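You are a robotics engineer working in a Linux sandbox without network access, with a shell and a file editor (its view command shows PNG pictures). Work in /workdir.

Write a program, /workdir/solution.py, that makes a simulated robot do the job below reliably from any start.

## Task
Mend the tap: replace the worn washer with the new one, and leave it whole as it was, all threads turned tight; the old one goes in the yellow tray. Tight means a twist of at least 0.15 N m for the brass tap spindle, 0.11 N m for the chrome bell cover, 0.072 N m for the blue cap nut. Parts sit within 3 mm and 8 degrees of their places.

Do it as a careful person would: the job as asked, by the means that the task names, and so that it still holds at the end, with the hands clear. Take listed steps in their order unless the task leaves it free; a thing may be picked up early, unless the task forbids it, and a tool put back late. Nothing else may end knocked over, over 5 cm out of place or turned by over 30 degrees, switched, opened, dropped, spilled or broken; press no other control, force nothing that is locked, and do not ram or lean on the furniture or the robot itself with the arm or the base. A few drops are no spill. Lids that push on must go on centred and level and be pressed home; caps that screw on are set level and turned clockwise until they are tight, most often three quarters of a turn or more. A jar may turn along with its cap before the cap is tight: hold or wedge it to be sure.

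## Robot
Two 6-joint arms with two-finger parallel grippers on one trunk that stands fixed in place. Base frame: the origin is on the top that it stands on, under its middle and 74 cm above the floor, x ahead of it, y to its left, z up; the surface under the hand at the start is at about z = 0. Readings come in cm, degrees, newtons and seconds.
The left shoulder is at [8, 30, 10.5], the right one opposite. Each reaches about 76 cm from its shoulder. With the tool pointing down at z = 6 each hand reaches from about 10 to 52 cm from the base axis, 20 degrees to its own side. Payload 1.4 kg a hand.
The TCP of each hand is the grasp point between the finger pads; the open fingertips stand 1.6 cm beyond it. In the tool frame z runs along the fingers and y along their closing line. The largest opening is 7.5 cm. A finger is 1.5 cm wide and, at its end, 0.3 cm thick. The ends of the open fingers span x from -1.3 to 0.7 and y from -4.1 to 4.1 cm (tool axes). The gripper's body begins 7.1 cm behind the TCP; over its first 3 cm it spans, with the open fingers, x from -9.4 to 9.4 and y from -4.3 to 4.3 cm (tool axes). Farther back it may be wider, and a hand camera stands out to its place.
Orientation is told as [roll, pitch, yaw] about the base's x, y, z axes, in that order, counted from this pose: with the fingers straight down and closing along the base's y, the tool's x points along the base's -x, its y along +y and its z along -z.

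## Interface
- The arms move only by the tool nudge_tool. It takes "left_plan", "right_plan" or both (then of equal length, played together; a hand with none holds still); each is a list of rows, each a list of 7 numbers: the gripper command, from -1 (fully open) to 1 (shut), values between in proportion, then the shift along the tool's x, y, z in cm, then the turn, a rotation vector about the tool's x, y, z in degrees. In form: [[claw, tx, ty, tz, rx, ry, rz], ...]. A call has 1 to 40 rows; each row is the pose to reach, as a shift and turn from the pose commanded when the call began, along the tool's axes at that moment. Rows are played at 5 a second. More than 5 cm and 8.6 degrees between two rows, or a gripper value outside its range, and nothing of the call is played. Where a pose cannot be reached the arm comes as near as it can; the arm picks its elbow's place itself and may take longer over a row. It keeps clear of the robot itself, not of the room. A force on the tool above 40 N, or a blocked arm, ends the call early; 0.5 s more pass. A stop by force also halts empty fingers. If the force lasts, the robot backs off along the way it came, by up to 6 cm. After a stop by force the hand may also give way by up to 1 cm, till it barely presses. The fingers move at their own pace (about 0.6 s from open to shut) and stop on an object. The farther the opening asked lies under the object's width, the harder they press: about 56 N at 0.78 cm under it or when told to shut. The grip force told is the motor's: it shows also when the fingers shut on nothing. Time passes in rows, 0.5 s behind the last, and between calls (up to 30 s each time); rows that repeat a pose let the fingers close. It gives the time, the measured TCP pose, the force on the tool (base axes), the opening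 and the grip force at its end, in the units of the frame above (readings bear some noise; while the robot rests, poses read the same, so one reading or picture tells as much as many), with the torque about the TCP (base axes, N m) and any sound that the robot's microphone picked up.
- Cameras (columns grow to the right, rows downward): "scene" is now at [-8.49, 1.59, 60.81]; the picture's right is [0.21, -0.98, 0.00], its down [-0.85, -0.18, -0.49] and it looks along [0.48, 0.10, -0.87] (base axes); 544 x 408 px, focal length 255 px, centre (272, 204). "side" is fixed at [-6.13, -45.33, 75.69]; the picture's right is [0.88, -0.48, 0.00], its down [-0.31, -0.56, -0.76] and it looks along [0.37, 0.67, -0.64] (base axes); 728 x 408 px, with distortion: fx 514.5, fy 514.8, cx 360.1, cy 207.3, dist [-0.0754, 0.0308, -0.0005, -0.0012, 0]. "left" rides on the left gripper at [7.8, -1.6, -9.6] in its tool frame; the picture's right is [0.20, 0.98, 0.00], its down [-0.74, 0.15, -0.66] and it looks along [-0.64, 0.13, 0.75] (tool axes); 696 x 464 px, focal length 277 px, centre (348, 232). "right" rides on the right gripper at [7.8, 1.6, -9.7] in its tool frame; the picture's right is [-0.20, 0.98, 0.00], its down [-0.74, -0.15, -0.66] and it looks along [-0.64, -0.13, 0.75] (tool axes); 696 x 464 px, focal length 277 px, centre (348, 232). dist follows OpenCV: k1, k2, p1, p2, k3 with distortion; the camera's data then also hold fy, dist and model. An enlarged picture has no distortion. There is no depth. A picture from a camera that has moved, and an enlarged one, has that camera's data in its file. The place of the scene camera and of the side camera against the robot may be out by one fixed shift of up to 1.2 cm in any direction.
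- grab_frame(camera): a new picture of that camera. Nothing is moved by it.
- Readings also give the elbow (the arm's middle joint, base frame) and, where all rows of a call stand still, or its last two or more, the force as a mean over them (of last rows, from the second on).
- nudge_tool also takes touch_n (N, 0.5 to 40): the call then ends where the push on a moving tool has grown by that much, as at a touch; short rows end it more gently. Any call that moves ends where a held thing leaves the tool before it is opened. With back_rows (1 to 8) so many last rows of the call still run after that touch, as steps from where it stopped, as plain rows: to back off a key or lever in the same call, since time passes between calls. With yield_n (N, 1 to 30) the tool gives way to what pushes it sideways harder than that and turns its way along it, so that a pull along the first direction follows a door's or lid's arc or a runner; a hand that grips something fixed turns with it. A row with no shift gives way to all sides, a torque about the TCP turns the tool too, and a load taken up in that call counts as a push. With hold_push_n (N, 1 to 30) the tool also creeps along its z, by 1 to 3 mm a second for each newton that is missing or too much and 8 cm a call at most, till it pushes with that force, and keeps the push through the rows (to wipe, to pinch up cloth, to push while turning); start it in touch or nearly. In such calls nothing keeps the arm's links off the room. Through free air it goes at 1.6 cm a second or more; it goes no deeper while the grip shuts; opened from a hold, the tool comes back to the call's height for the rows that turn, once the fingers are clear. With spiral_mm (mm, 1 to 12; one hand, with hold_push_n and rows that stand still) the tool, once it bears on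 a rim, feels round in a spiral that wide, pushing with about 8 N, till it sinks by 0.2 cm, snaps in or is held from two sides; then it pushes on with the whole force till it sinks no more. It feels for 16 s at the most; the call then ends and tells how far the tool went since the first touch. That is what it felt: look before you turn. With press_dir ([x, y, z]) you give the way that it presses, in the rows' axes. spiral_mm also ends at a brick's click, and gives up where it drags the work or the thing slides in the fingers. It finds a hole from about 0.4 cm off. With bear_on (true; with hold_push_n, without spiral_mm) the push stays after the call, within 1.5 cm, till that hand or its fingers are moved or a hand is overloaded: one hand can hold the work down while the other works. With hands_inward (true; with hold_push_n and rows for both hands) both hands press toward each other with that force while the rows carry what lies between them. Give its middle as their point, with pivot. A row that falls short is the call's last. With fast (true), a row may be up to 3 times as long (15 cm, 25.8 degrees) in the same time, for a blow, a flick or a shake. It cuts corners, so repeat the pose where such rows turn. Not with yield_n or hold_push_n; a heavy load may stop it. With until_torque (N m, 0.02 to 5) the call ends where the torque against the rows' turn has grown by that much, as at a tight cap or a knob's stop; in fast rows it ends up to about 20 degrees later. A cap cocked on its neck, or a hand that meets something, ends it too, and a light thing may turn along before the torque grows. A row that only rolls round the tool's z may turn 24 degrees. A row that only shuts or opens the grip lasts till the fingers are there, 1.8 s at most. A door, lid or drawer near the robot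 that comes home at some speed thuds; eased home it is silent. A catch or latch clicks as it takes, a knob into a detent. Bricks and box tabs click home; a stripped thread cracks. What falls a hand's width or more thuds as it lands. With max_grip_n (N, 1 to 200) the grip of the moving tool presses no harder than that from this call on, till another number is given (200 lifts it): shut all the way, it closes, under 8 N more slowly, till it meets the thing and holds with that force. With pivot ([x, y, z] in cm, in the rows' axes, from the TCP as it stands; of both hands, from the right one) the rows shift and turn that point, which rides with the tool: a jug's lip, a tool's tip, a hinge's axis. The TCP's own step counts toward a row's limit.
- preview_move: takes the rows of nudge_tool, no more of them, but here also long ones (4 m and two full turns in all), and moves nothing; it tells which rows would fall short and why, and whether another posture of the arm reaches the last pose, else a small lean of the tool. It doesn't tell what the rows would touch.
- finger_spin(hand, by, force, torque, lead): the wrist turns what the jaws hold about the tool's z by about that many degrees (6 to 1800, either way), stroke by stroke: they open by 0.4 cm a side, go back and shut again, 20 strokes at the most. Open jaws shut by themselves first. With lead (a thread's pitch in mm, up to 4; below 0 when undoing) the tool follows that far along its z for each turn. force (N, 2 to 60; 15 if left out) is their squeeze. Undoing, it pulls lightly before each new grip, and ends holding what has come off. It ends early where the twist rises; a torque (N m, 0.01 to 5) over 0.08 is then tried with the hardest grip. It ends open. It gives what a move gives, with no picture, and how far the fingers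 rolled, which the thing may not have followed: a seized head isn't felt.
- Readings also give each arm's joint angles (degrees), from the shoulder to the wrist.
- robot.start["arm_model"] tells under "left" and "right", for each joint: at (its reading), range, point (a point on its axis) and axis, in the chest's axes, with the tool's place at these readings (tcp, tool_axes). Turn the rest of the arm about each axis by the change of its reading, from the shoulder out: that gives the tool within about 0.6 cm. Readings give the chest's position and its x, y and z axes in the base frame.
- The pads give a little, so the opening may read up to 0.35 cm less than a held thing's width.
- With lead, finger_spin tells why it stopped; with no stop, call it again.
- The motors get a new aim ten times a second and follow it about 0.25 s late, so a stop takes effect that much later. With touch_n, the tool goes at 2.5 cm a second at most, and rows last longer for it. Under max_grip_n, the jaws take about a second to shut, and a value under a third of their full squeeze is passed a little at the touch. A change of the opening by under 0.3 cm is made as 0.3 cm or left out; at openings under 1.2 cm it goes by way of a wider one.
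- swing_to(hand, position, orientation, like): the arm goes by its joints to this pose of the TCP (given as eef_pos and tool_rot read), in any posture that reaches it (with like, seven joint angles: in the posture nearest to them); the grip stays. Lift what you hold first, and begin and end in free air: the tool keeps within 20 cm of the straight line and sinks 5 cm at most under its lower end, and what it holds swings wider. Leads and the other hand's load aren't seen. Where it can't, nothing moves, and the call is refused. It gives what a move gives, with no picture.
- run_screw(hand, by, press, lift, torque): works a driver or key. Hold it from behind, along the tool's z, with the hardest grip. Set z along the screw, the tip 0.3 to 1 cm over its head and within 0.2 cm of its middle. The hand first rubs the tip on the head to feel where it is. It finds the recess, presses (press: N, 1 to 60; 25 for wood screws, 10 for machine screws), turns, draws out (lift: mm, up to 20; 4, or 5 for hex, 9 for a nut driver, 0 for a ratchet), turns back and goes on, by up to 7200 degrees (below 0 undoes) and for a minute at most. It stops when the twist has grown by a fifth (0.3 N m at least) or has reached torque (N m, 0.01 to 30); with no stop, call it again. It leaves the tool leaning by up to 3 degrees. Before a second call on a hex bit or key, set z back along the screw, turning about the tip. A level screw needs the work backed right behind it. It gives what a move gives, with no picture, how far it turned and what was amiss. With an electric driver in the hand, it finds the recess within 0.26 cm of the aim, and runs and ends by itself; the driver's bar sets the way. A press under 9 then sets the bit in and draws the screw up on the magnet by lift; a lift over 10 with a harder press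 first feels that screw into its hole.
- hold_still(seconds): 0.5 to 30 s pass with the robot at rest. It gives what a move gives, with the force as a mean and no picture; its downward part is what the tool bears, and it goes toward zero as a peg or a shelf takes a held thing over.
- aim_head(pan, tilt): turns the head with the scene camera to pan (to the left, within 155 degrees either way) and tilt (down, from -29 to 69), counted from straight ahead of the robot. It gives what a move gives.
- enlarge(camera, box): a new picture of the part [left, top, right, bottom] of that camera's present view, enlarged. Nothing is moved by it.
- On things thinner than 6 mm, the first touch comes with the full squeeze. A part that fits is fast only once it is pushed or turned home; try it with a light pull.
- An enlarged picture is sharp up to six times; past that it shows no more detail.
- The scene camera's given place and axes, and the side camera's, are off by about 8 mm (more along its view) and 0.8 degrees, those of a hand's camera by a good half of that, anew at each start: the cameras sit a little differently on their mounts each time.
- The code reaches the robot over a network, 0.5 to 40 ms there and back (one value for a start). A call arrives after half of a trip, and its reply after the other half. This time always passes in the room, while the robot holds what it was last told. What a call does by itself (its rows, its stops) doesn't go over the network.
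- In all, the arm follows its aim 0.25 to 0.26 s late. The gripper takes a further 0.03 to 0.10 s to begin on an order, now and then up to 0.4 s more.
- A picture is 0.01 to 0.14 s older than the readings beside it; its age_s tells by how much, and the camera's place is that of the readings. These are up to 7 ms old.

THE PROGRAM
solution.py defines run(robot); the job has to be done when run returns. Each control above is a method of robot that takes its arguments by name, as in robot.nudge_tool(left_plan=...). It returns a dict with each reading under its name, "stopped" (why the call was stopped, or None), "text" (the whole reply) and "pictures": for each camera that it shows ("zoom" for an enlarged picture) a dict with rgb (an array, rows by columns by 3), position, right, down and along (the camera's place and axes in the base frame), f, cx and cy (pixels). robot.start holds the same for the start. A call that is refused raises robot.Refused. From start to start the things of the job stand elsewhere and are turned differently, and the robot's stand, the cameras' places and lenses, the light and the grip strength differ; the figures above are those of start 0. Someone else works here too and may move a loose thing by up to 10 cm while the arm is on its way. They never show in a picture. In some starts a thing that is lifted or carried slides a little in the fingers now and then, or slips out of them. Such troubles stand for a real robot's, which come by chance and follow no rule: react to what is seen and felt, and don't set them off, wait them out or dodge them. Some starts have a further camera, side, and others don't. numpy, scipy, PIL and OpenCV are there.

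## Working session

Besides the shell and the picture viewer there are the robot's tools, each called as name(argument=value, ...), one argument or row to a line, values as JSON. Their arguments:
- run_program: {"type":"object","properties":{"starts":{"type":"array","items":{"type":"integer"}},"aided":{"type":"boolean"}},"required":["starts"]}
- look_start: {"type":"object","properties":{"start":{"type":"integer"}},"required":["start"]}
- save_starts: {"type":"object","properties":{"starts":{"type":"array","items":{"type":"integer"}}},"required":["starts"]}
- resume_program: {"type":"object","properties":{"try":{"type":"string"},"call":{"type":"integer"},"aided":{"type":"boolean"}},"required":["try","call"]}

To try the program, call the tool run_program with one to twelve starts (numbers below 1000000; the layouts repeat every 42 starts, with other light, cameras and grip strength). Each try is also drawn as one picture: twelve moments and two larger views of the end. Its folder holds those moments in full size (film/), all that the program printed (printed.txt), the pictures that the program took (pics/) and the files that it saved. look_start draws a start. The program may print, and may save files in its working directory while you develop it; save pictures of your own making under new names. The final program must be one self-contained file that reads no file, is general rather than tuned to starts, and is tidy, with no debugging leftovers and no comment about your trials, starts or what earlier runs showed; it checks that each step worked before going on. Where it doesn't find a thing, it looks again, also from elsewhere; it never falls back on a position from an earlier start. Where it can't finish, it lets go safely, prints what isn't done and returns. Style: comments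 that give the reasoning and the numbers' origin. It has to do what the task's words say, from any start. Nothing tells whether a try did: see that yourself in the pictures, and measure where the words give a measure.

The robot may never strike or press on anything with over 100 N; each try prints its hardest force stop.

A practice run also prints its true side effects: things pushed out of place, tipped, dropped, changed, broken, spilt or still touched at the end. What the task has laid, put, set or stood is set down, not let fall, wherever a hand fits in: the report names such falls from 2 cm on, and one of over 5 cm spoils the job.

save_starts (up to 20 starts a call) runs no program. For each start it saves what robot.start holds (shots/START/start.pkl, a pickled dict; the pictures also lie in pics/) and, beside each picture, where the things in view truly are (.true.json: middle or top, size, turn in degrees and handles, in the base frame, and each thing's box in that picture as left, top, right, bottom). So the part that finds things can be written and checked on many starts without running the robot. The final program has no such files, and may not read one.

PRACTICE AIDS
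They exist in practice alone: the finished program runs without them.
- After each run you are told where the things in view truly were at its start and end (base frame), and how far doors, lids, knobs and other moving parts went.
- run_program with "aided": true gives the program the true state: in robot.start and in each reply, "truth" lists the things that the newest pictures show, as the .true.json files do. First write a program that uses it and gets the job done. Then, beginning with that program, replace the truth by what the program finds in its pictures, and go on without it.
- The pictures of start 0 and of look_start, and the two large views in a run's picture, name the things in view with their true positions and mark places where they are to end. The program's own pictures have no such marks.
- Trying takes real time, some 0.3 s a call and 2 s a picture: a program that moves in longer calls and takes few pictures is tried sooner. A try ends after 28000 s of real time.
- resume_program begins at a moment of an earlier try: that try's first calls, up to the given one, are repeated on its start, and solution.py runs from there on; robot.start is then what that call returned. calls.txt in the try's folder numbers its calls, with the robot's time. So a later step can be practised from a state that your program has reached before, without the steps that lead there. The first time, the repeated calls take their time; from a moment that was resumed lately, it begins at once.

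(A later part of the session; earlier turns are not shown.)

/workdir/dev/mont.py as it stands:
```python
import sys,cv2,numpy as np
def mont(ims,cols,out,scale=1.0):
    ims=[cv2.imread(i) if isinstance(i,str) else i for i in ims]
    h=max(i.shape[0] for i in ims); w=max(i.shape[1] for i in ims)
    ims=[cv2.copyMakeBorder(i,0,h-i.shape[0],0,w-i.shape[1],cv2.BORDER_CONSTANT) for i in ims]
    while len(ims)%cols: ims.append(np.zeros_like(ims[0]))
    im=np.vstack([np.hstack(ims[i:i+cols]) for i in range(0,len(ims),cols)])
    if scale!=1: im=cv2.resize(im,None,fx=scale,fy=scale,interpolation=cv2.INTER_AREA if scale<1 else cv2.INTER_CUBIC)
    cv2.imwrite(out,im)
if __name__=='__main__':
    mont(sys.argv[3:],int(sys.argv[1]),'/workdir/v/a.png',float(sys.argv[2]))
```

```bash
cd /workdir; sed -n 261,482p src/e_world.py
```

```text
            self.tap = upright(apply(guess.pose, 10 * Z) * [1, 1, 0], yaw_of(guess.pose))
        self.find_fingers([view for view, _, _ in seen] + [tips])

        def misfit(x):  # a view is good to 0.1 cm and 0.35 degrees; the offsets are a few degrees
            tap = upright([x[6], x[7], 0], x[8])
            return np.concatenate([gap(arm.chain.tool(q + x[:6]), tap @ camera @ inverse(self.mount))
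                                   / ([0.1] * 3 + [0.35] * 3) for _, q, camera in seen] + [x[:6] / 2.5])
        found = least_squares(misfit, np.r_[np.zeros(6), self.axis(0)[:2], yaw_of(self.tap)], loss='soft_l1', f_scale=2)
        note('offsets', found.x, 'cost', found.cost)  #D
        if found.cost > 40:
            raise TapMoved('the views of the tap do not agree')
        arm.offsets, self.tap = found.x[:6], upright([*found.x[6:8], 0], found.x[8])

    def find_fingers(self, views):
        """The fingers, 7.5 cm apart, tell where the camera sits on the hand. Its depth is the least sure."""
        views = [View(v.picture, self.gains['left'], self.told_mount, alone(ROOTS)) for v in views]
        fingers, ray = self.arm.hand(np.eye(4), self.arm.width())[:2], unit(PAD - self.told_mount[:3, 3])
        guess = best(Guess(fingers, frame(depth * ray), self.told_mount, [0.35] * 3 + [0.3] * 3)
                     .search(views[k:] + views[:k], 20, 1) for depth in (-1, -0.5, 0, 0.5, 1) for k in (0, 1))
        log('fingers', guess, views)  #D
        if guess.quality < 0.6:
            raise Mishap('the hand camera does not show the fingertips')
        self.mount = inverse(guess.pose) @ self.told_mount

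    # The parts.

    def see_on_tap(self, part, heights, askew=False):
        """Where on the tap the part is, near one of these heights, in the tap's frame; None if it isn't seen."""
        views = self.see_tap(np.mean(heights) + min(part.shape.height / 2 + 1.5, 2.5) - 1)
        play, tilt = (0.3, 8) if askew else (0.12, 1.5) if part in (self.new, self.worn) else (0.04, 0.5)
        yaw = 0.0 if part.on_tap is None else yaw_of(part.on_tap)
        starts = [(alone(part.shape), self.tap @ upright(z * Z, yaw + turn), frame(self.axis(z)),
                   [play, play, 0.3, tilt, tilt, 10 if part.period else 0.01], self.things(part))
                  for z in heights for turn in part.turns(3)]
        guess = best([Guess(*start).fit(views, (12, 8, 5, 3)) for start in starts]
                     + [Guess(*start).search(order, 20) for start in starts for order in (views, views[::-1])])
        log('on tap', guess, views, part)  #D
        return inverse(self.tap) @ guess.pose if guess.quality > 0.4 else None

    def see_square(self, view):
        """Finds the turn of the spindle's square. Brass against brass, its edges score 0.7 when met, else 0.45."""
        close, yaws = self.closer(view, self.axis(12.8), 1.5), np.arange(0, 90, 1.5)
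        poses = [self.tap @ upright(self.spindle.seat * Z, yaw) for yaw in yaws]
        scores = [Samples(close, alone(SQUARE), T, self.things(), 3).contrast(T, 8) for T in poses]
        self.square = yaws[np.argmax(scores)]
        note('square', self.square, max(scores), np.median(scores))  #D

    def see_held(self, views=None):
        """Refits the held part. It is taken to have slid only if that fits clearly better."""
        part, pose = self.held, self.carried()
        if views is None:
            wide = self.look()
            views = [wide, self.closer(wide, apply(pose, part.shape.middle), 4.5)]
        tool = views[0].pose @ inverse(self.mount)
        about, spin = upright(apply(tool, PAD), yaw_of(tool)), 8 if part.period else 0.01

        def attempt(tip, sigma, span):
            start = about @ frame(R=rot([0, tip, 0])) @ inverse(about) @ tool @ self.hold
            return Guess(alone(part.shape), start, about, sigma, self.things(part)).search(views, span)
        guess = attempt(0, [0.4, 0.12, 0.4, 1.0, 1.5, spin], 15)
        if guess.quality < 0.75:
            slid = best(attempt(tip, [0.8, 0.12, 0.8, 2.0, 8.0, spin], 25) for tip in (-15, 0, 15))
            note('slid?', guess.quality, slid.quality, slid.x)  #D
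            guess = slid if slid.quality > guess.quality + 0.12 else guess
        log('held', guess, views, part)  #D
        if guess.quality > 0.35:
            self.hold = inverse(tool) @ guess.pose

    def see_loose(self, part):
        """Refits a loose part with the hand camera, and tells how far it was off. Its size tells its distance."""
        before, others, middle = part.pose, self.things(part), part.shape.middle
        turns = (0, -12, 12, -24, 24) if part.period or lies(before) else (0,)
        propped = [raised(tipped(before, apply(before, middle), 18, toward), 0.8) for toward in range(0, 360, 45)]

        def guesses(poses, shift):
            return [Guess(alone(part.shape), T, *part.doubt(T, shift), others) for T in poses]

        def refit(rough):
            ray = unit(apply(rough, middle) - wide.pose[:3, 3])
            poses = [frame(depth * span / 75 * ray) @ rough for depth in (0, -1, 1, -2, 2)]
            T = best(g.fit(views, (12, 8, 5, 3, 3)) for g in guesses(poses, 0.6)).pose
            return best(g.fit(views, (12, 8, 5, 3, 3)) for g in guesses([turned(T, apply(T, middle), by) for by in turns], 0.6))
        for span in (45, 110):
            wide = self.look()
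            rough = guesses([before], span / 30)[0].search([wide], span).pose
            views = [wide, self.closer(wide, apply(rough, middle), 4.5)]
            guess = best(refit(g.search(views[::-1], 50).pose) for g in guesses([rough, before], 0.6))
            if guess.quality < 0.55:  # it may be propped up on a rim or on the plate's edge
                ranked = sorted((g.search([wide], span) for g in guesses(propped, span / 30)), key=lambda g: -g.quality)
                other = best(refit(g.pose) for g in ranked[:3])
                guess = other if other.quality > guess.quality + 0.1 else guess
            log('loose', guess, views, part)  #D
            if guess.quality > 0.45:
                part.pose = guess.pose
                if part is self.cap:
                    part.pose = self.cap_rest(views[1], others)
                elif part is self.spindle and not lies(part.pose):  # the square's place on the hexagon
                    part.pose = max((part.pose @ upright(yaw=turn) for turn in (0, 60, -60)),
                                    key=lambda T: Samples(views[1], alone(SQUARE), T, self.things(), 2).contrast(T, 5))
                return np.linalg.norm(apply(part.pose, middle) - apply(before, middle))
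        raise part.missed('is not where it was')

    def cap_rest(self, view, others):
        """Fits the cap nut in each way it can rest."""
        middle, guesses = apply(self.cap.pose, CAP.middle), []
        for tilt, step, play in ((0, 360, 0.7), (90, 24, 4), (145, 45, 10), (180, 360, 8)):
            for yaw in range(0, 360, step):
                for spin in (0, 18):
                    T = upright(middle, yaw) @ frame(R=rot([0, tilt, 0])) @ upright(-CAP.middle, spin)
                    sigma = [0.3, 0.3, 0.3, 10 if tilt else play, play, 10]
                    guesses.append(Guess(alone(CAP_RIMS), T, upright(middle, yaw), sigma, others).fit([view], (12, 8, 5, 3, 3)))
        guess = richest(guesses)
        log('rest', guess, [view], self.cap)  #D
        note('tilt', tilt_of(guess.pose), slope_of(guess.pose))  #D
        return guess.pose

    def see_parked(self, view):
        """Follows the loose parts that a falling one has knocked aside. The scene camera is good to about 1 cm."""
        for part in self.parts:
            if part.pose is not None:
                guess = Guess(alone(part.shape), part.pose, *part.doubt(part.pose, 4), self.things(part))
                close = self.closer(view, part.pose[:3, 3], 12)
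                guess.search([close], 90)
                log('parked', guess, [close], part)  #D
                if guess.quality > 0.65 and np.linalg.norm(guess.x[:2]) > 1.5 and self.in_sight(part, guess.pose, close):
                    part.pose = guess.pose

    def in_sight(self, part, pose, view):
        """Whether most of it would show; a sliver fits anything."""
        return view.shows(apply(pose, part.shape.cloud), self.things(part)).mean() > 0.7

    def find(self, part):
        """Searches the table for a part: what stands out there is enlarged and tried in each way it can rest."""
        near, found = (self.arm.base + [22, 0, 0] if part.near is None else part.near) * [1, 1, 0], [(0, None)]
        for k, view in enumerate(self.overviews(near)):
            if k in (0, 2):
                self.see_parked(view)
            far = k >= 4 and view.camera == 'scene'  # it may have rolled across the table
            for rank, (spot, floor) in enumerate(self.suspects(view.whole if far else view, part, near, 55 if far else 30)):
                close = self.closer(view, spot, 8)
                fits = self.recognise(part, close, part.rests(view.pose[:3, 3], spot, floor, False))
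                if rank < 2 and all(quality < 0.7 for quality, _ in fits):
                    fits += self.recognise(part, close, part.rests(view.pose[:3, 3], spot, floor, True))
                found += fits
                quality, pose = max(found, key=lambda fit: fit[0])
                if quality > 0.55 - 0.015 * k:  # less is asked as the views run out: the close look will tell
                    part.pose = pose
                    return
        raise GiveUp(f'the {part.name} is nowhere to be seen in reach')

    def recognise(self, part, view, poses):
        """(quality, pose) of the fits from these poses. Propped ones count less."""
        others = self.things(part)
        guesses = [Guess(alone(part.shape), T, *part.doubt(T, 1.5), others).search([view], 60, 2) for T in poses]
        if guesses: log('find', best(guesses), [view], part)  #D
        return [(g.quality - 0.003 * abs(part.unrest(g.pose)), g.pose) for g in guesses
                if g.quality > 0.35 and self.in_sight(part, g.pose, view)]

    def suspects(self, view, part, near, half):
        """What stands out in the part's colour, on the table, a tray or the plate, in reach: (spot, height of the ground)."""
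        # Chrome has no colour of its own, so the trays' rims have to be masked as well.
        points, rgb, ground, odd = oddities(view, near, half, (self.obstacles if part.colour == 'chrome' else self.things)(part))
        like = likeness(rgb, part.colour)
        if part.colour == 'chrome':
            like = 1 - np.max([likeness(rgb, colour) for colour in ('green', 'yellow', 'blue', 'red')], axis=0)
        elif part.colour == 'dark':  # on a dark ground its stem shows better
            like = np.maximum(like, likeness(rgb, 'brass'))
        on_plate = np.all(np.abs(apply(inverse(self.tap), points)[..., :2]) < np.divide(PLATE, 2), axis=2)
        plain = np.max([on_plate] + [likeness(ground, colour) for colour in ('table', 'grey', 'yellow')], axis=0)
        score = cv2.GaussianBlur((np.minimum(odd, 60) * like).astype(np.float32), (0, 0), part.shape.size)
        # The arms' base plates are 7 by 20 cm.
        robot = np.all(np.abs(np.abs(points) - self.arm.base)[..., :2] < [5, 11.5], axis=2) | (np.linalg.norm(points, axis=2) < 8)
        inside = (self.arm.radius(points) < 63) & ~robot
        score = (score * (plain > 0.3) * inside - 4) * np.exp(-np.linalg.norm(points - near, axis=2) / 20)
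        log_view('suspects', view, part, near, self.things(part), [(points[p][:2], round(float(score[p]), 1)) for p in summits(score, 21, 5)])  #D
        # The plate is 1.35 high, and the trays' floors 0.45.
        floor = np.where(on_plate, 1.35, np.where(likeness(ground, 'table') > 0.5, 0.0, 0.45))
        return [(points[p], floor[p]) for p in summits(score, 21, 5)]

    # Places to put things.

    def find_tray(self):
        for view in self.overviews(WORK + [0, -15, 0]):
            for score, tray in find_oblongs(view, 'yellow', TRAY, WORK + [0, -15, 0], 30):
                note('tray', score, tray[:3, 3], yaw_of(tray))  #D
                if score > 0.6:
                    self.tray = tray
                    return
        raise GiveUp('the yellow tray is nowhere to be seen')

    def find_store(self, view):
        """It is only to be kept clear of. The arm hides much of it, so its edges tell more than its colour."""
        for _, T in find_oblongs(view, 'grey', STORE, WORK + [0, 20, 0], 32)[:1]:
            starts = [T @ upright([x, y, 0], turn) for x in (-2, 2) for y in (-2, 2) for turn in (0, 90)]
            guess = richest(Guess(alone(STORE_OUTLINE), start, T, [3, 3, 0.01, 0.01, 0.01, 10], self.things())
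                            .fit([view], (12, 8, 5, 3, 3)) for start in starts)
            log('store', guess, [view])  #D
            self.store = guess.pose if guess.quality > 0.65 else None

    def find_leaflet(self, view):
        """It too is only to be kept clear of. It faces the robot from somewhere beyond the tap."""
        starts = [upright(self.axis(0) + far * heading(yaw), yaw) for far in (14, 22, 30) for yaw in range(-50, 51, 10)]
        guess = best(Guess(alone(LEAFLET), T, T, [8, 8, 1, 0.7, 1, 5], self.things()).search([view], 40) for T in starts)
        log('leaflet', guess, [view])  #D
        self.leaflet = guess.pose if guess.quality > 0.45 else None

    def free_spots(self):
        """Lists of places on the bare table, nearest to the tap first: for each view the roomy ones, then tighter ones."""
        tap, bare = self.axis(0), False
        for view in self.overviews(tap, ['scene']):
            points, rgb, shown = view.from_above(tap, 40, 0, 0.4, self.things())
            bare = bare | (shown & (likeness(cv2.medianBlur(rgb, 3), 'table') > 0.5))
            self.rims = cKDTree(points[~bare] + 1.8 * Z)  # whatever else is there is taken to be as high as a tray
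            room = 0.4 * cv2.distanceTransform(np.pad(bare, 1).astype(np.uint8), cv2.DIST_L2, 5)[1:-1, 1:-1]
            # Room to spare: from any rim, the reach's ends, the robot's stand, its mast, the tap and the other parts.
            apart = [(0, 16), (tap, 14)] + [(p.pose[:3, 3], 8) for p in self.parts if p.pose is not None]
            spare = np.min([room - 5, 13 - np.abs(self.arm.radius(points) - 34), points[..., 0] - 10]
                           + [np.linalg.norm(points - place, axis=2) - least for place, least in apart], axis=0)
            log_map('spots', rgb, bare, spare > 0)  #D
            points, spare = points[::4, ::4], spare[::4, ::4]
            for chosen in (spare > 0, (spare > -2.5) & (spare <= 0)):
                yield sorted(points[chosen], key=lambda p: np.linalg.norm(p - tap))
```

```bash
cd /workdir; sed -n 1,320p src/f_job.py
```

```text
# --------------------------------------------------------------------------------------------- job

SWING = 60  # strokes go from this far on one side of the arm's plane to as far on the other
# Offsets tried in turn where a part catches: along the hand camera's view, where it is least sure, and
# across it. A fit takes in about 0.1 either way.
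PECKS = [(0, 0), (-0.13, 0), (0.13, 0), (-0.26, 0), (0.26, 0), (-0.1, 0.12), (-0.1, -0.12), (0.1, 0.12), (0.1, -0.12),
         (-0.4, 0), (0.4, 0)]


class Job(World):
    """The handling. Each step goes on from whatever is known, so it can be tried again after a mishap."""

    def steps(self):
        off = [self.cap, self.handle, self.bell, self.spindle]
        return ([('look the things over', self.prepare, ())]
                + [(f'take off the {p.name}', self.put_aside, (p,)) for p in off]
                + [('put the worn washer in the yellow tray', self.discard, (self.worn,))]
                + [(f'fit the {p.name}', self.fit, (p,)) for p in [self.new] + off[::-1]]
                + [('take the hand away', self.withdraw, ())])

    def persist(self, step, arguments):
        mishap = None
        for _ in range(8):
            try:
                if mishap:
                    self.recover(mishap)
                return step(*arguments)
            except (Mishap, self.robot.Refused) as error:
                mishap = error
                print(f'Trying again: {mishap}.')
                mark(self, 'mishap', error)  #D
        raise GiveUp(mishap)

    def recover(self, mishap):
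        """Gets the hand into free air, with its part if that is still in the fingers and comes along."""
        arm = self.arm
        self.failed.append(self.goal)
        if self.held and not (self.grips() and self.follows_pull()):
            self.held.lose(self.carried()[:3, 3])
            self.held = None
        if not self.held:
            arm.grip(max(arm.opening, min(arm.width() + 1.5, 7.5)))
        try:
            self.travel(raised(arm.aim(), max(17 - apply(arm.aim(), PAD)[2], 0)))
        finally:
            arm.trim()
        if isinstance(mishap, TapMoved):
            self.find_tap()

    def prepare(self):
        if self.tap is None:
            self.find_tap()
            view = self.look('scene')
            self.find_store(view)
            self.find_leaflet(view)
            # The right hand isn't needed, and may stand near the yellow tray: 14 cm to the right it is clear.
            self.robot.nudge_tool(right_plan=[[-1, k, -3.5 * k, 0, 0, 0, 0] for k in (1, 2, 3, 4)])
        self.survey()
        self.align_scene()
        self.find_tray()
        self.find(self.new)
        check(self, self.new)  #D

    def withdraw(self):
        arm = self.arm
        self.travel(hand_at(arm.base + 26 * heading(20) + 19 * Z, 20, 10), 7.5)

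    # Gripping and setting down.

    def grips(self):
        return abs(self.arm.width() - self.span) < min(0.5, self.span / 2)

    def slant(self):
        """The lean that the fingers have when the held part is upright."""
        return np.degrees(np.arctan2(-self.hold[0, 2], -self.hold[2, 2]))

    def carrying(self, place, yaw):
        """The hand's pose, with that yaw, that has the held part upright at place."""
        T = inverse(self.hold)
        return upright(place, yaw - yaw_of(T)) @ T

    def lean_for(self, part):
        """The least lean at which the wrist can do all that the part needs on the tap, with 2 degrees to spare."""
        bearing, low, high = self.arm.bearing(self.axis(0)), part.seat + part.grip, self.top(part) + 1.3 + part.grip
        needs = [(self.axis(z), bearing + turn) for z, turn in ((low + 1.3, -64), (low + 1.3, 64), (high, -46), (high, 46))]
        if part is self.worn:
            needs.append((self.tray_spot() + (part.grip + 1) * Z, self.arm.bearing(self.tray_spot())))
        for lean in range(10, 38, 2):
            if self.arm.reaches(*(hand_at(point, yaw, lean) for point, yaw in needs)):
                break
        return lean + 2

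    def shut(self, part, width=None):
        """Grips the part. One that lies may be met at any of its widths."""
        self.arm.grip(0.0, max_grip_n=25)
        self.span = self.arm.width()
        note('closed', part.name, self.span)  #D
        if self.span < 0.3 or abs(self.span - (width or self.span)) > 0.5:
            raise Mishap(f'the fingers missed the {part.name}')

    def grasp(self, part, tool, opening, pose):
        """Comes down round the part from where the hand is, and grips it. Gives its pose in the hand."""
        arm, self.goal = self.arm, tool
        above = arm.reachable(raised(tool, apply(arm.aim(), PAD)[2] - apply(tool, PAD)[2]))
        arm.move(above, raised(tool, 0.8), step=2.5, opening=opening)
        arm.settle(tool, step=1.0)
        hold = inverse(arm.pose()) @ pose
        self.shut(part, None if lies(pose) else part.width)
        # The fingers draw it to their middle, and its axis in line with the pads.
        axis = hold[:3, 2]
        nip = apply(hold, apply(inverse(hold), PAD) * Z)
        return frame(nip * [1, 0, 1], rot(np.degrees(np.cross(axis, axis * [1, 0, 1])))) @ frame(-nip) @ hold

    def take(self, part):
        """Gets the part into the hand from wherever it is."""
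        if part.on_tap is None and part.pose is None:
            self.seek(part)
        if part.on_tap is None:
            self.pick_up(part)
        else:
            self.take_off(part)
        if not self.grips():
            raise Mishap(f'the {part.name} has slipped')

    def fetch(self, part):
        """Takes the part till it is held as the tap needs it. After a mishap it may have shifted, so it starts afresh."""
        for _ in range(5):
            if self.held:
                self.put_down()
            self.take(part)
            if abs(self.slant()) < 50:
                self.see_held()
                check(self, part)  #D
                if self.holds_well():
                    return
        raise Mishap(f'the {part.name} does not sit well in the fingers')

    def holds_well(self):
        part = self.held
        off = apply(inverse(self.hold), PAD) - part.grip * Z
        note('hold', off, self.slant(), self.lean_for(part))  #D
        return np.linalg.norm(off) < 0.7 and -4 < self.slant() - self.lean_for(part) < 14

    def seek(self, part):
        """Finds a lost part. If it was lost at the tap, it may be on there: in place, or loose and askew."""
        if part.near is not None and np.linalg.norm((part.near - self.axis(0))[:2]) < 11:
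            self.go_over_tap(part)
            T = self.see_on_tap(part, [part.seat, *part.ledges] + [part.mouth] * bool(part.pitch), askew=True)
            if T is not None and tilt_of(T) < 4 and np.hypot(*T[:2, 3]) < 0.3 and T[2, 3] < max(part.seat, part.mouth) + 0.3:
                part.on_tap = upright(T[2, 3] * Z, yaw_of(T))
            elif T is not None:
                part.pose = self.tap @ T
        if part.on_tap is None and part.pose is None:
            self.find(part)

    def go_over_tap(self, part):
        bearing = self.arm.bearing(self.axis(0))
        height = max(self.top(), part.seat + part.shape.height, 10.2) + 1.8
        self.travel(hand_at(self.axis(height) - 2 * heading(bearing), bearing, self.lean_for(part)), part.opening)

    def take_off(self, part):
        arm = self.arm
        self.go_over_tap(part)
        T = self.see_on_tap(part, [part.on_tap[2, 3]])
        if T is None:
            part.lose(self.axis(0))
            raise Mishap(f'the {part.name} is not seen on the tap')
        part.on_tap = upright(T[2, 3] * Z, yaw_of(T))
        bearing, lean, pose = arm.bearing(self.axis(0)), self.lean_for(part), self.tap @ part.on_tap
        yaw = part.grip_yaw(pose, bearing - SWING + part.period / 2 if part.pitch else bearing)
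        hold = self.grasp(part, hand_at(apply(pose, part.grip * Z), yaw, lean), part.opening, pose)
        if part.pitch:
            hold = self.unscrew(part, lean)
        part.on_tap, self.held, self.hold = None, part, hold
        arm.rise(self.top() + 0.8 - self.foot(), 1.5)
        arm.move(turned(arm.aim(), self.axis(0), wrap(bearing - yaw_of(arm.aim()))))

    def failed_before(self, tool):
        return any(np.linalg.norm(gap(tool, T) / [4, 4, 40, 12, 12, 12]) < 1 for T in self.failed)

    def ways(self, part, pose):
        """(pad's place, yaw, lean, sweep) for gripping a loose part in that pose, the best first.

        Close to a wall there is no room for a finger. It then comes down on the wall, with the hand off to
        the other side by sweep, and sweeps the part's thickest place toward the hand's middle as it shuts.
        """
        slope, centre = slope_of(pose), apply(pose, (part.waist if lies(pose) and part.waist else part.grip) * Z)
        if not lies(pose):  # from a far lean, one that is on its head can be laid over
            leans = (34, -34, 15, 0) if inverted(pose) else (self.lean_for(part), -15, 38, -38, 0)
            yaws = [part.grip_yaw(pose, self.arm.bearing(centre) + turn) for turn in sorted(range(-120, 121, 15), key=abs)]
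            return [(centre, yaw, lean, 0) for lean in leans for yaw in dict.fromkeys(np.round(yaws, 1))]
        belly, sweep = apply(pose, part.shape.belly), min(1.2, (7.5 - part.opening) / 2)
        # The fingers turn it into line if they come a little askew.
        return ([(centre, slope + end + turn, lean, 0)
                 for turn in (0, 18, -18) for lean in (10, -10, 25, -25, 38, -38) for end in (0, 180)]
                + [(belly + sweep * heading(slope + side), slope + end, lean, sweep)
                   for side in (90, -90) for lean in (10, -10, 25, -25) for end in (0, 180)])

    def lookout(self, part, pose, tool):
        """From where the hand looks before it grips: 2.5 cm above the part, and 1 cm back."""
        above = apply(pose, part.shape.cloud)[:, 2].max() + 2.5 - apply(tool, PAD)[2]
        return frame(above * Z - heading(yaw_of(tool))) @ tool

    def approach(self, part, pose, before=None):
        """(score, hand's pose, opening) for gripping a loose part; the score is 0 if there is no way.

        It is the room, lessened by doubts: about a way or a place that has failed, a sweep, or a change of plan.
        """
        choice = 0, None, None
        for point, yaw, lean, sweep in self.ways(part, pose):
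            tool, opening = hand_at(point, yaw, lean), part.opening + 2 * sweep
            misses = sum(np.linalg.norm((apply(T, PAD) - point)[:2]) < 0.7 for T in self.failed)
            change = before is not None and np.linalg.norm(gap(tool, before)[3:]) > 20
            trust = 0.3 ** self.failed_before(tool) * 0.65 ** misses * 0.6 ** bool(sweep) * 0.7 ** change
            if 1.5 * trust > choice[0] and self.arm.reaches(tool):
                room = self.clearance(tool, part.width if sweep else opening, part)
                if room * trust > choice[0]:
                    look = self.lookout(part, pose, tool)
                    room = min(room, self.passage([look, frame(heading(yaw)) @ look, raised(tool, 1.2 + sweep)], opening, part))
                    choice = (room * trust, tool, opening) if room * trust > choice[0] else choice
        return choice

    def pushes(self, part):
        """Ways to push a loose part by 4 cm with the flat of the shut fingers, to where it can be gripped best.

        Each is the hand's poses from the way in to the way out. These run along the fingers, under what overhangs.
        """
        cloud, others = apply(part.pose, part.shape.cloud), self.obstacles(part)
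        belly = apply(part.pose, part.shape.belly)
        belly[2] = max(belly[2] - 0.3, cloud[:, 2].min() + 0.7)

        def room(by, way):
            return apart([(part.shape, frame(by * heading(way) + 0.5 * Z) @ part.pose)], others)

        def promise(way):  # among equals, the place farthest from the tap
            pose = frame(4 * heading(way)) @ part.pose
            return self.approach(part, pose)[0] + 0.02 * np.linalg.norm(pose[:3, 3] - self.axis(0))
        free = [way for way in range(0, 360, 15) if min(room(by, way) for by in (1, 2, 3, 4)) > min(room(0, 0), 0) - 0.2]
        postures = [(0, 0)] + [(lean, toward) for lean in (18, 35, 50) for toward in range(0, 360, 30)]
        for way in sorted(free, key=promise, reverse=True):
            behind = belly + (((cloud - belly) @ heading(way)).min() - 1) * heading(way)
            for lean, toward in postures:
                for turn in (90, -90, 60, -60, 120, -120):
                    start = tipped(hand_at(behind, way + turn, 0), behind, lean, toward)
                    end = frame(5 * heading(way)) @ start
                    yield start @ frame(-6 * Z), start, end, end @ frame(-6 * Z)

    def push(self, part):
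        """Pushes a part out of a tight place and finds it anew. Tells whether there was a way to."""
        arm = self.arm
        for entry, start, end, out in self.pushes(part):
            if (arm.reaches(start) and not self.failed_before(entry)
                    and self.passage([entry, start], 0, None) > 0.3 and self.passage([out, end, start], 0, part) > 0.3):
                note('push', part.name, apply(start, PAD), apply(end, PAD), start[:3, 2])  #D
                self.travel(entry, 0.0)
                arm.trim()
                part.lose(apply(end, PAD))
                try:
                    for T in [entry, start] + between(start, end, 2, 7):  # in short moves, so that a jam is soon felt
                        arm.move(T, step=0.8)
                finally:
                    arm.trim()
                    arm.move(arm.aim() @ frame(-6 * Z), step=1.5)
                self.find(part)
                return True
        return False

    def pick_up(self, part):
        """Looks from just above the part, again if it was far off or the plan has changed, and takes it."""
        before, off = None, np.inf
        for _ in range(7):
            score, tool, opening = self.approach(part, part.pose, before)
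            note('approach', score, opening, tool is not None and (yaw_of(tool), tool[:3, 2]))  #D
            if score < 0.3 and self.push(part):
                before, off = None, np.inf
            elif tool is None:
                raise part.missed('is out of reach')
            elif off > 1.2 or np.linalg.norm(gap(tool, before)[3:]) > 20:
                self.travel(self.lookout(part, part.pose, tool), opening)
                before, off = tool, self.see_loose(part)
            else:
                self.hold = self.grasp(part, tool, opening, part.pose)
                self.held, part.pose, part.misses = part, None, ()
                self.arm.rise(3, 1.5)
                return
        raise Mishap(f'there is no good way to the {part.name}')

    def land(self, tool):
        """Lowers the hand to that pose, and on till the ground bears the part; then takes the push off.

        The joints' friction holds the hand up to 0.6 cm above its aim; 0.9 cm is the ground, pressed with some 5 N.
        """
        arm = self.arm
        arm.move(raised(tool, 0.8), step=2.0)
        arm.trim()
        for _ in range(8):
            arm.move(raised(arm.aim(), -0.55), step=0.3)
            if gap(arm.pose(), arm.aim())[2] > 0.9:
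                note('landed', gap(arm.pose(), tool), gap(arm.pose(), arm.aim()))  #D
                if gap(arm.pose(), tool)[2] < 1.3:
                    return arm.move(raised(arm.pose(), -0.1))
                break
        raise Mishap(f'the {self.held.name} does not come to rest on the ground')

    def release(self, pose):
        """Leaves the held part at that pose, and draws the fingers off it."""
        arm, part = self.arm, self.held
        arm.grip(part.opening)
        self.held, part.pose = None, pose
        arm.rise(pose[2, 3] + part.shape.height + 2.0 - apply(arm.pose(), PAD)[2], 2.0)

    def resting(self, place, yaw, lean):
        """The hand's pose, with the pads over place, in which the held part touches the ground there."""
        tool = hand_at(place, yaw, lean)
        return raised(tool, place[2] - apply(tool @ self.hold, self.held.shape.cloud)[:, 2].min())

    def standing(self, place, yaw):
        """The same with the part upright, or as nearly as the hand's body allows; the part then rights itself.

        At the table the fingers can lean by 36 degrees, and by 5 more for each cm of height.
```

```bash
cd /workdir; sed -n 321,609p src/f_job.py; cat dev/build.py; cat dev/evtray.py
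```

```text
        """
        most = 36 + 5 * apply(inverse(self.hold), PAD)[2]
        return self.resting(place, yaw, np.clip(self.slant(), -most, most))

    def site(self, poses):
        """A free place and a yaw at which the hand has room for poses(place, yaw), and to come back."""
        arm, part = self.arm, self.held
        turns = [side * turn for turn in (0, 60, 118, 30, 90, 104, 75, 130) for side in (1, -1)][1:]
        for k, places in enumerate(self.free_spots()):
            room = max(1.8 - 0.25 * k, 0.9)  # less and less is asked for
            for turn in turns:  # fingers that lean backward need the far ones
                for place in places:
                    yaw = arm.bearing(place) + turn
                    if all(not self.failed_before(T) and self.clearance(T, part.opening + 1, part) > room
                           and self.passage([raised(T, 3), T], part.opening + 1, part) > 0.8 for T in poses(place, yaw)):
                        note('site', part.name, place, turn, k)  #D
                        return place, yaw
        raise GiveUp(f'there is no room for the {part.name}')

    def set_down(self, place, yaw):
        part = self.held
        self.travel(raised(self.standing(place, yaw), 1.5))
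        self.see_held()
        self.land(self.standing(place, yaw))
        note('stood', tilt_of(self.carried()), self.slant())  #D
        self.release(part.settled(self.carried()))
        if abs(self.slant()) < 40:  # else the hand camera looks past it
            self.see_loose(part)
        check(self, part)  #D

    def lean_grip(self):
        """Lays a part that is held on its side down, and grips it again with the fingers leaning toward its foot.

        Swung over to lean as far the other way, the hand then has it upright.
        """
        arm, part, side = self.arm, self.held, -np.sign(self.slant())

        def poses(place, yaw):
            laid = self.resting(place, yaw, np.clip(side * part.tilts[0] + self.slant(), -40, 40))
            return laid, hand_at(apply(laid, PAD) + 0.15 * Z, yaw, side * 40)
        laid, leaning = poses(*self.site(poses))
        self.travel(raised(laid, 1.5))
        self.land(laid)
        pose, pad = part.settled(self.carried()), apply(arm.pose(), PAD)
        arm.grip(self.span + 0.7)  # the fingers stay round it, so that it can't roll away
        arm.move(*[frame(pad + 0.15 * Z - T[:3, :3] @ PAD, T[:3, :3]) for T in between(laid, leaning, 9, 7)])
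        self.hold = inverse(arm.pose()) @ pose
        self.shut(part)
        arm.rise(3, 1.5)

    def put_down(self):
        """Stands the held part on the table."""
        for _ in range(2):
            if self.held.tilts and abs(self.slant()) > 64:
                self.lean_grip()
        self.set_down(*self.site(lambda place, yaw: [self.standing(place, yaw)]))

    def put_aside(self, part):
        if not self.held:
            self.take(part)
        self.put_down()

    def tray_spot(self):
        """1.5 cm to the arm's side of the yellow tray's middle, on its floor."""
        return self.tray[:3, 3] + 0.4 * Z - 1.5 * heading(self.arm.bearing(self.tray[:3, 3]))

    def discard(self, part):
        """Sets the part down in the yellow tray; one that has fallen in there is set down anew."""
        self.fetch(part)
        bearing = self.arm.bearing(self.tray_spot())
        self.travel(self.carrying(self.tray_spot() + 7 * Z - 4 * heading(bearing), bearing))
        found = find_oblongs(self.look(), 'yellow', TRAY, self.tray[:3, 3], 16)
        note('tray', [(s, T[:3, 3] - self.tray[:3, 3]) for s, T in found])  #D
        if not found or found[0][0] < 0.4:
            self.find_tray()
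            raise Mishap('the yellow tray is not where it was')
        self.tray = found[0][1]
        self.set_down(self.tray_spot(), bearing)
        if np.any(np.abs(apply(inverse(self.tray), part.pose[:3, 3])[:2]) > np.divide(TRAY, 2) - 1):
            raise Mishap(f'the {part.name} is not in the yellow tray')

    # Threads. The gripped part counts as on the tap, and its pose there follows the strokes.

    def swing(self):
        return wrap(yaw_of(self.arm.aim()) - self.arm.bearing(self.axis(0)))

    def arc(self, start, by, rise, step):
        n = max(1, int(np.ceil(abs(by) / step - 0.2)))
        return [raised(turned(start, self.axis(0), by * k / n), rise * k / n) for k in range(1, n + 1)]

    def turn(self, part, by, step, **options):
        """Turns the gripped part along its thread; above 0 undoes. Tells whether the torque stopped it."""
        arm, before = self.arm, self.swing()
        rows = self.arc(arm.aim(), by, part.pitch * by / 360, step)
        stopped = arm.play(rows + rows[-1:], 0.0, fast=step > 8, **options)
        by = self.swing() - before
        part.on_tap = upright(part.pitch * by / 360 * Z, by) @ part.on_tap
        if not self.grips():
            raise Mishap(f'the fingers came off the {part.name}')
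        return stopped

    def regrip(self, part, way, lean):
        """Lets go, and grips again as many of the hexagon's flats farther that way as the wrist allows."""
        arm = self.arm
        start = hand_at(self.axis(part.on_tap[2, 3] + part.grip), yaw_of(arm.aim()), lean)
        rows = [arm.aim()] * 2 + self.arc(start, way * 60 * ((SWING + 3 - way * self.swing()) // 60), 0, 20)
        arm.play(rows + rows[-1:] * 3, [part.opening - 0.4] * (len(rows) + 1) + [0.0] * 2, fast=True)

    def follows_pull(self):
        """Of a pull by 0.9 cm the arm's give swallows up to half. A part on its thread follows by 0.1 cm at most."""
        arm, aim = self.arm, self.arm.aim()
        went = arm.rise(0.9)
        if 0.15 < went < 0.4:
            went += arm.rise(0.9)
        note('pull', went)  #D
        if went < 0.4:
            arm.move(aim)
        return went >= 0.4

    def unscrew(self, part, lean):
        """Strokes till the part comes away; gives its pose in the hand."""
        arm = self.arm
        while part.on_tap[2, 3] < part.mouth + 0.4:
            hold = inverse(arm.pose()) @ self.tap @ part.on_tap
            # It is pulled before the fingers let go, from a turn before the thread's end, and 0.05 for the view.
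            if part.on_tap[2, 3] > part.mouth - part.pitch - 0.05 and self.follows_pull():
                note('off', part.name, part.on_tap[2, 3])  #D
                return hold
            if self.swing() > SWING / 2:
                self.regrip(part, -1, lean)
            self.turn(part, SWING - self.swing(), 20)
        raise Mishap(f'the {part.name} does not come off')

    def start_thread(self, part):
        """Presses the part on its thread with some 3 N and turns clockwise, till it holds against a pull."""
        arm = self.arm
        for k, aside in enumerate(PECKS):
            if k or not part.ledges:
                self.align(part.mouth + 0.55, aside)
            arm.move(raised(arm.aim(), part.mouth - 0.45 - self.foot()), step=0.3)
            low = self.foot()  #D
            rows = self.arc(arm.aim(), -SWING - self.swing(), 0, 8)
            arm.play(rows + rows[-1:], until_torque=0.4)
            pose = inverse(self.tap) @ self.carried()
            note('TRY', 'thread', part.name, aside, low, self.foot())  #D
            if not self.follows_pull():
                self.held, part.on_tap = None, upright((part.mouth - part.pitch / 4) * Z, yaw_of(pose))
                return
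        raise Mishap(f'the {part.name} does not take its thread')

    def screw_down(self, part):
        """Fast strokes, slow ones for the last turn or so, and short steps once the torque grows."""
        arm, lean, idle = self.arm, self.lean_for(part), []
        while part.on_tap[2, 3] > part.seat - 0.3:
            self.regrip(part, 1, lean)
            far = part.on_tap[2, 3] > part.seat + 1.1 * part.pitch
            stopped = self.turn(part, -SWING - self.swing(), 20 if far else 7, until_torque=0.5 if far else part.tight + 0.08)
            note('stroke', part.name, part.on_tap[2, 3], stopped, arm.twist(), arm.width(), gap(arm.pose(), arm.aim()))  #D
            if not stopped:
                idle.append(arm.twist())
            elif self.tighten(part, lean, np.median(idle or [0.1])):
                return
        raise Mishap(f'the {part.name} does not get tight')

    def tighten(self, part, lean, idle):
        """The arm twists back after a stop, so the end is made in steps of 4 degrees (0.04 N m), let go under load.

        The reading has a noise of 0.04 N m, on top of the joints' friction: hence 80 % more than is asked, twice.
        """
        arm, goal = self.arm, idle + 1.8 * part.tight + 0.04
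        arm.grip(0.0, max_grip_n=45)  # with 25 N the fingers would ride over the hexagon's corners
        for _ in range(16):
            if self.swing() < -SWING:
                self.regrip(part, 1, lean)
            self.turn(part, -4, 4)
            note('snug', part.name, self.swing(), arm.twist(), goal, arm.width())  #D
            if arm.twist() > goal:
                arm.grip(0.0)
                if arm.twist() > goal - 0.03:
                    return True
        return False

    # Putting parts on.

    def align(self, height, aside):
        """Brings the held part's underside onto the tap's axis at that height, by sight."""
        arm, part = self.arm, self.held
        bearing = arm.bearing(self.axis(0))

        def goal():
            # The handle has to meet the square. The spindle is tight 3 degrees past a whole number of turns: set on
            # square to the tap, it leaves the handle standing as it did. The others get 100 degrees to take their thread.
            yaw = bearing + {self.spindle: SWING - 45, self.bell: SWING - 20, self.cap: SWING - 20}.get(part, 0)
            if part.period:
                wanted = yaw_of(self.tap) + (self.square if part is self.handle else 3)
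                yaw += wrap(wanted - yaw_of(self.carrying(0 * Z, yaw) @ self.hold), 90)
            return self.carrying(self.axis(height) + rot(yaw * Z) @ [*aside, 0], yaw)
        for _ in range(2):
            arm.settle(goal())
            self.see_held(self.see_tap(height + 0.5))
            miss = (goal() @ self.hold - self.carried())[:2, 3]
            note('align', part.name, height, miss)  #D
            if np.linalg.norm(miss) < 0.05:
                return
        arm.settle(goal())

    def feel_past(self, ledge, aligned):
        """Lowers the held part past a ledge with some 4 N. Where it catches, scrubs, then tries a little aside."""
        arm, part = self.arm, self.held
        for aside in PECKS:
            if not aligned:
                self.align(ledge + 0.35, aside)
            arm.move(raised(arm.aim(), ledge - 0.55 - self.foot()), step=0.3)
            note('TRY', part.name, ledge, aside, self.foot())  #D
            if self.foot() > ledge - 0.25:
                # The arm's give and the friction swallow about 0.25 cm of these strokes.
                aim, t = arm.aim(), np.radians(np.linspace(0, 360, 31))
                steps = np.c_[0.45 * np.sin(3 * t), 0.25 * np.sin(t), 0 * t] @ rot(yaw_of(aim) * Z).T
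                arm.play([frame(step) @ aim for step in steps])
                note('TRY scrubbed', self.foot())  #D
            if self.foot() < ledge - 0.25:
                return
            aligned = False
            arm.rise(0.4)
        raise Mishap(f'the {part.name} does not go on')

    def fit(self, part):
        arm = self.arm
        self.fetch(part)
        bearing, above = arm.bearing(self.axis(0)), self.top() + 1.2
        self.travel(self.carrying(self.axis(above), bearing))
        views = self.see_tap(above - 0.5)
        self.see_held(views)
        if part is self.handle:
            self.see_square(views[0])
        arm.move(arm.reachable(self.carrying(self.axis(above), bearing)))
        for k, ledge in enumerate(part.ledges):
            self.feel_past(ledge, k > 0)
        if part.pitch:
            self.start_thread(part)
            self.screw_down(part)
        else:
            arm.move(raised(arm.aim(), part.seat - 0.4 - self.foot()), step=0.3)
            note('seated', self.foot())  #D
            if self.foot() > part.seat + 0.5:
                raise Mishap(f'the {part.name} does not reach its seat')
            self.held, part.on_tap = None, upright(part.seat * Z, yaw_of(inverse(self.tap) @ self.carried()))
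        arm.grip(part.opening)
        self.go_over_tap(part)
        T = self.see_on_tap(part, [part.seat])
        if T is None or abs(T[2, 3] - part.seat) > 0.25:
            raise Mishap(f'the {part.name} is not on its seat')
        part.on_tap = upright(part.seat * Z, yaw_of(T))
        check(self, part)  #D

    def let_go(self):
        """After a failure: lays down what the hand holds, and takes the hand away."""
        self.recover(None)
        if self.held:
            lean = self.slant() if abs(self.slant()) < 40 else 0
            tool = self.resting(*self.site(lambda place, yaw: [self.resting(place, yaw, lean)]), lean)
            self.travel(raised(tool, 1.5))
            self.land(tool)
            self.release(self.carried())
        self.withdraw()


def run(robot):
    job = Job(robot)
    steps = job.steps()
    job, steps = debug_start(job, steps)  #D
    while steps:
        name, step, arguments = steps[0]
        try:
            mark(job, name)  #D
            job.persist(step, arguments)
        except GiveUp as reason:
            print(f'Giving up: {reason}. Not done: {"; ".join(name for name, _, _ in steps)}.')
            note('GAVE UP', reason)  #D
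            break
        steps.pop(0)
    else:
        note('DONE')  #D
        print('The tap is mended.')
        return
    try:
        job.persist(job.let_go, ())
    except GiveUp as reason:
        print(f'The hand could not be taken clear: {reason}.')
"""build.py final | [extra.py] [RUN MARK]"""
import sys,glob,pickle,re,os
D=os.path.dirname(os.path.abspath(__file__))+'/..'
def source(final=False):
    files=sorted(glob.glob(D+'/src/[a-y]_*.py'))
    s='\n\n\n'.join(open(f).read().strip('\n') for f in files)+'\n'
    if final: return ''.join(l for l in s.splitlines(True) if not l.rstrip().endswith('#D'))
    return s
if __name__=='__main__':
    a=sys.argv[1:]
    if a==['final']: out=source(True)
    else:
        out=source()+open(D+'/src/z_debug.py').read()
        if a and a[0].endswith('.py'): out+=open(a.pop(0)).read()
        if a:
            run=glob.glob(f'{D}/runs/{a[0]}')[0]
            m=pickle.load(open(run+'/log.pkl','rb'))['marks'][int(a[1])]
            out+='SAVED=pickle.loads('+repr(pickle.dumps(m))+')\n'
            calls=[l.split() for l in open(run+'/calls.txt') if l[0].isdigit()]
            print(m['name'],m['t'],'resume at',[c for c in calls if abs(float(c[1])-m['t'])<0.06 and c[3]=='nudge_tool'])
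    compile(out,'solution.py','exec'); open(D+'/solution.py','w').write(out); print(len(out.splitlines()),'lines')
from lib import *
out=[]
for s in range(0,44):
    st=pickle.load(open(f'{D}/shots/{s}/start.pkl','rb')); t=truth(s)
    w=World(type('R',(),{'start':st})); v=w.view('scene',st['pictures']['scene'])
    h=t['tap in its holder']; c=t['blue cap nut']['centre']; H=upright([c[0],c[1],0],h['yaw'])
    g=Guess(w.stack(),H,H,FROM_AFAR).search([v],12); w.tap=upright(g.pose[:3,3]*[1,1,0],yaw_of(g.pose))
    w.find_store(v); x=t['grey parts tray']; w.find_leaflet(v); E=H@inverse(g.pose); l=t['tap leaflet']
    a='none' if w.store is None else f"{(E@w.store)[:3,3]-[*x['centre'][:2],0]} {wrap(yaw_of(E@w.store)-x['yaw'],180):.0f}"
    b='none' if w.leaflet is None else f"{np.round(apply(E@w.leaflet@EASEL,15*Z)[:2]-l['centre'][:2])}"
    out.append(f'{s} {a} L{b}')
for k in range(0,44,2): print(out[k].ljust(50),out[k+1])
```

```bash
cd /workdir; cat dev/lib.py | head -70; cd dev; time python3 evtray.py
```

```text
"""offline access to the program's code and to logged fits"""
import sys,os,glob,pickle,json,time
sys.path.insert(0,os.path.dirname(os.path.abspath(__file__)))
from build import source,D
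from mont import mont
exec(compile(source(),'<solution>','exec'))
np.set_printoptions(precision=2, suppress=True, linewidth=200)
SHAPES = dict(CAP_RIMS=CAP_RIMS, HOLDER=HOLDER, CAP=CAP, HANDLE=HANDLE, BELL=BELL, SPINDLE=SPINDLE, SQUARE=SQUARE, NEW=NEW, WORN=WORN, F0=FINGERS[0], F1=FINGERS[1], PALM=PALM, ROOTS=ROOTS, LINK=LINK, BODY=BODY, STORE_OUTLINE=STORE_OUTLINE, LEAFLET=LEAFLET)
def note(*a): pass
def trace(*a): pass
def log(*a): pass
def log_map(*a): pass
def log_view(*a): pass
def load(f):
    d=json.load(open(f+'.json')); d={k:np.array(v) if isinstance(v,list) else v for k,v in d.items()}
    d['rgb']=cv2.imread(f+'.png')[:,:,::-1].copy(); return d
def truth(s):
    d={}
    for c in ('scene','left','right','side'):
        f=f'{D}/shots/{s}/pics/000_{c}.true.json'
        if os.path.exists(f): d.update({t['name']:t for t in json.load(open(f))['things']})
    return d
def pics(run): return sorted((f[:-4] for f in glob.glob(run+'/pics/*.png') if not os.path.basename(f).startswith('000')),key=lambda f:int(os.path.basename(f).split('_')[0]))
def records(pattern):
    out=[]
    for run in sorted(glob.glob(f'{D}/runs/{pattern}')):
        if not os.path.exists(run+'/log.pkl'): continue
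        P=pics(run)
        for r in pickle.load(open(run+'/log.pkl','rb'))['log']:
            r['run']=os.path.basename(run); r['files']=[P[v['n']] for v in r['views']]; out.append(r)
    return out
def shaped(g,S=None): return [((S or SHAPES)[n],T) for n,T in g]
def views_of(r,S=None): return [View(load(f),v['gains'],v['pose'],shaped(v['screens'],S)) for f,v in zip(r['files'],r['views'])]
def guess_of(r,S=None):
    g=Guess(shaped(r['group'],S),r['first'],r['about'],r['sigma'],shaped(r['others'],S)); g.x=r['x'].copy(); g.quality=r['q']; return g
def draw(v,g,text=''):
    im=np.asarray(v.picture['rgb'])[:,:,::-1].copy(); s=Samples(v,g.group,g.pose,g.others,4)
    if len(s.local):
        s.match(g.pose,3); e=s.error(g.pose)
        for p,ok in zip(v.project(apply(g.pose,s.local)),(np.abs(e)<1.2)&(s.weight>0.01)): cv2.circle(im,tuple(np.round(p*16).astype(int)),20,(0,255,0) if ok else (0,0,255),-1,cv2.LINE_AA,4)
    cv2.putText(im,text,(4,20),0,.7,(255,0,255),2); return im
def overlay(r,k=-1): return draw(views_of(r)[k],guess_of(r),f"{r['run']} t{r['t']:.0f} {r['tag']} {r['part'][:7]} q{r['q']:.2f}")
if __name__=='__main__':
    # lib.py COLS SCALE run:tag[:part[:t0[:t1[:view]]]]
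    ims=[]
    for a in sys.argv[3:]:
        run,tag,part,t0,t1,k=(a.split(':')+['']*4)[:6]
        lo=float(t0 or 0); hi=float(t1) if t1 else (lo+0.5 if t0 else 1e9)
        ims+=[overlay(r,int(k or -1)) for r in records(run) if r['tag'].startswith(tag) and r['part'].startswith(part) and lo-0.5<=r['t']<=hi]
    print(len(ims)); mont(ims[:30],int(sys.argv[1]),D+'/v/a.png',float(sys.argv[2]))
0 [ 0.16  0.94 -0.14] 3 L[-3. -0.]                 1 [-0.5   0.12  0.23] 0 L[-3. -0.]
2 [-0.13 -0.18  0.54] -1 L[-2.  0.]                3 [ 0.14  0.14 -0.22] -0 L[-2. -0.]
4 [-0.5  -0.36  0.67] 0 L[-2. -0.]                 5 [ 0.11  0.95 -0.9 ] 0 L[-0. -1.]
6 [ 0.17 -0.12  0.18] 0 L[-3. -0.]                 7 [-0.95 -0.17  0.69] -1 L[-2. -0.]
8 [-0.49 -0.23  0.73] -1 L[-3. -0.]                9 [-0.07 -0.01  0.05] -0 L[-3. -0.]
10 [-2.48 -1.42  1.16] -1 L[-3. -0.]               11 [-0.18  0.95  0.16] 1 L[-2. -0.]
12 [-0.17 -0.44  0.65] -1 L[-3. -0.]               13 [1.45 0.3  0.82] 89 L[-1.  2.]
14 [-0.96 -0.93  0.67] 4 L[-2.  0.]                15 [-0.4  -0.25  0.63] -0 L[-3. -0.]
16 [-0.4  -0.06  0.43] -0 L[-3. -0.]               17 [ 0.27  0.19 -0.21] 1 L[-2. -0.]
18 [ 0.14  0.48 -0.1 ] -0 L[-3. -0.]               19 [-0.   0.2 -0.2] -1 L[-3. -0.]
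20 [-1.74  1.42  1.07] 89 L[-2.  0.]               21 [ 0.03 -0.29  0.24] 0 L[-3. -0.]
22 [-0.16 -0.7   0.83] -3 L[-2. -0.]               23 [-0.62  0.12  0.13] 0 L[-3. -0.]
24 [-0.53 -0.03  0.24] 1 L[-3.  0.]                25 [-1.5   0.59  0.53] -4 L[-2. -0.]
26 [-0.77 -0.12  0.68] 0 L[-3.  0.]                27 [-0.55  0.15  0.  ] 0 L[-3.  0.]
28 [-2.63  1.53  1.01] 90 L[-3. -0.]               29 [-1.31 -0.65  0.87] 2 L[-2.  0.]
30 [-0.4  -0.15  0.47] -0 L[-3. -0.]               31 [ 0.48  1.59 -1.01] 2 L[ 3. -1.]
32 [-0.64 -0.22  0.7 ] 1 L[-3.  0.]                33 [ 0.93  1.57 -0.71] -2 L[-0. -1.]
34 [-0.    0.03 -0.04] 1 L[-3. -0.]                35 [-0.02  0.54 -0.62] 1 L[-3. -0.]
36 [-0.26  0.58  0.35] 4 L[-2. -0.]                37 [-2.45  0.29 -0.11] 8 L[-2. -0.]
38 [-0.59  0.2   0.09] 0 L[-3. -0.]                39 [0.12 0.   0.32] -0 L[-2.  1.]
40 [-1.52 -0.92  1.12] 0 L[-3. -0.]                41 [0.93 2.39 0.87] 90 L[-2. -0.]
42 none L[-2. -0.]                                 43 [ 0.09  1.07 -0.61] 1 L[-3. -0.]
real	4m19.289s
user	4m18.622s
sys	0m0.186s
```

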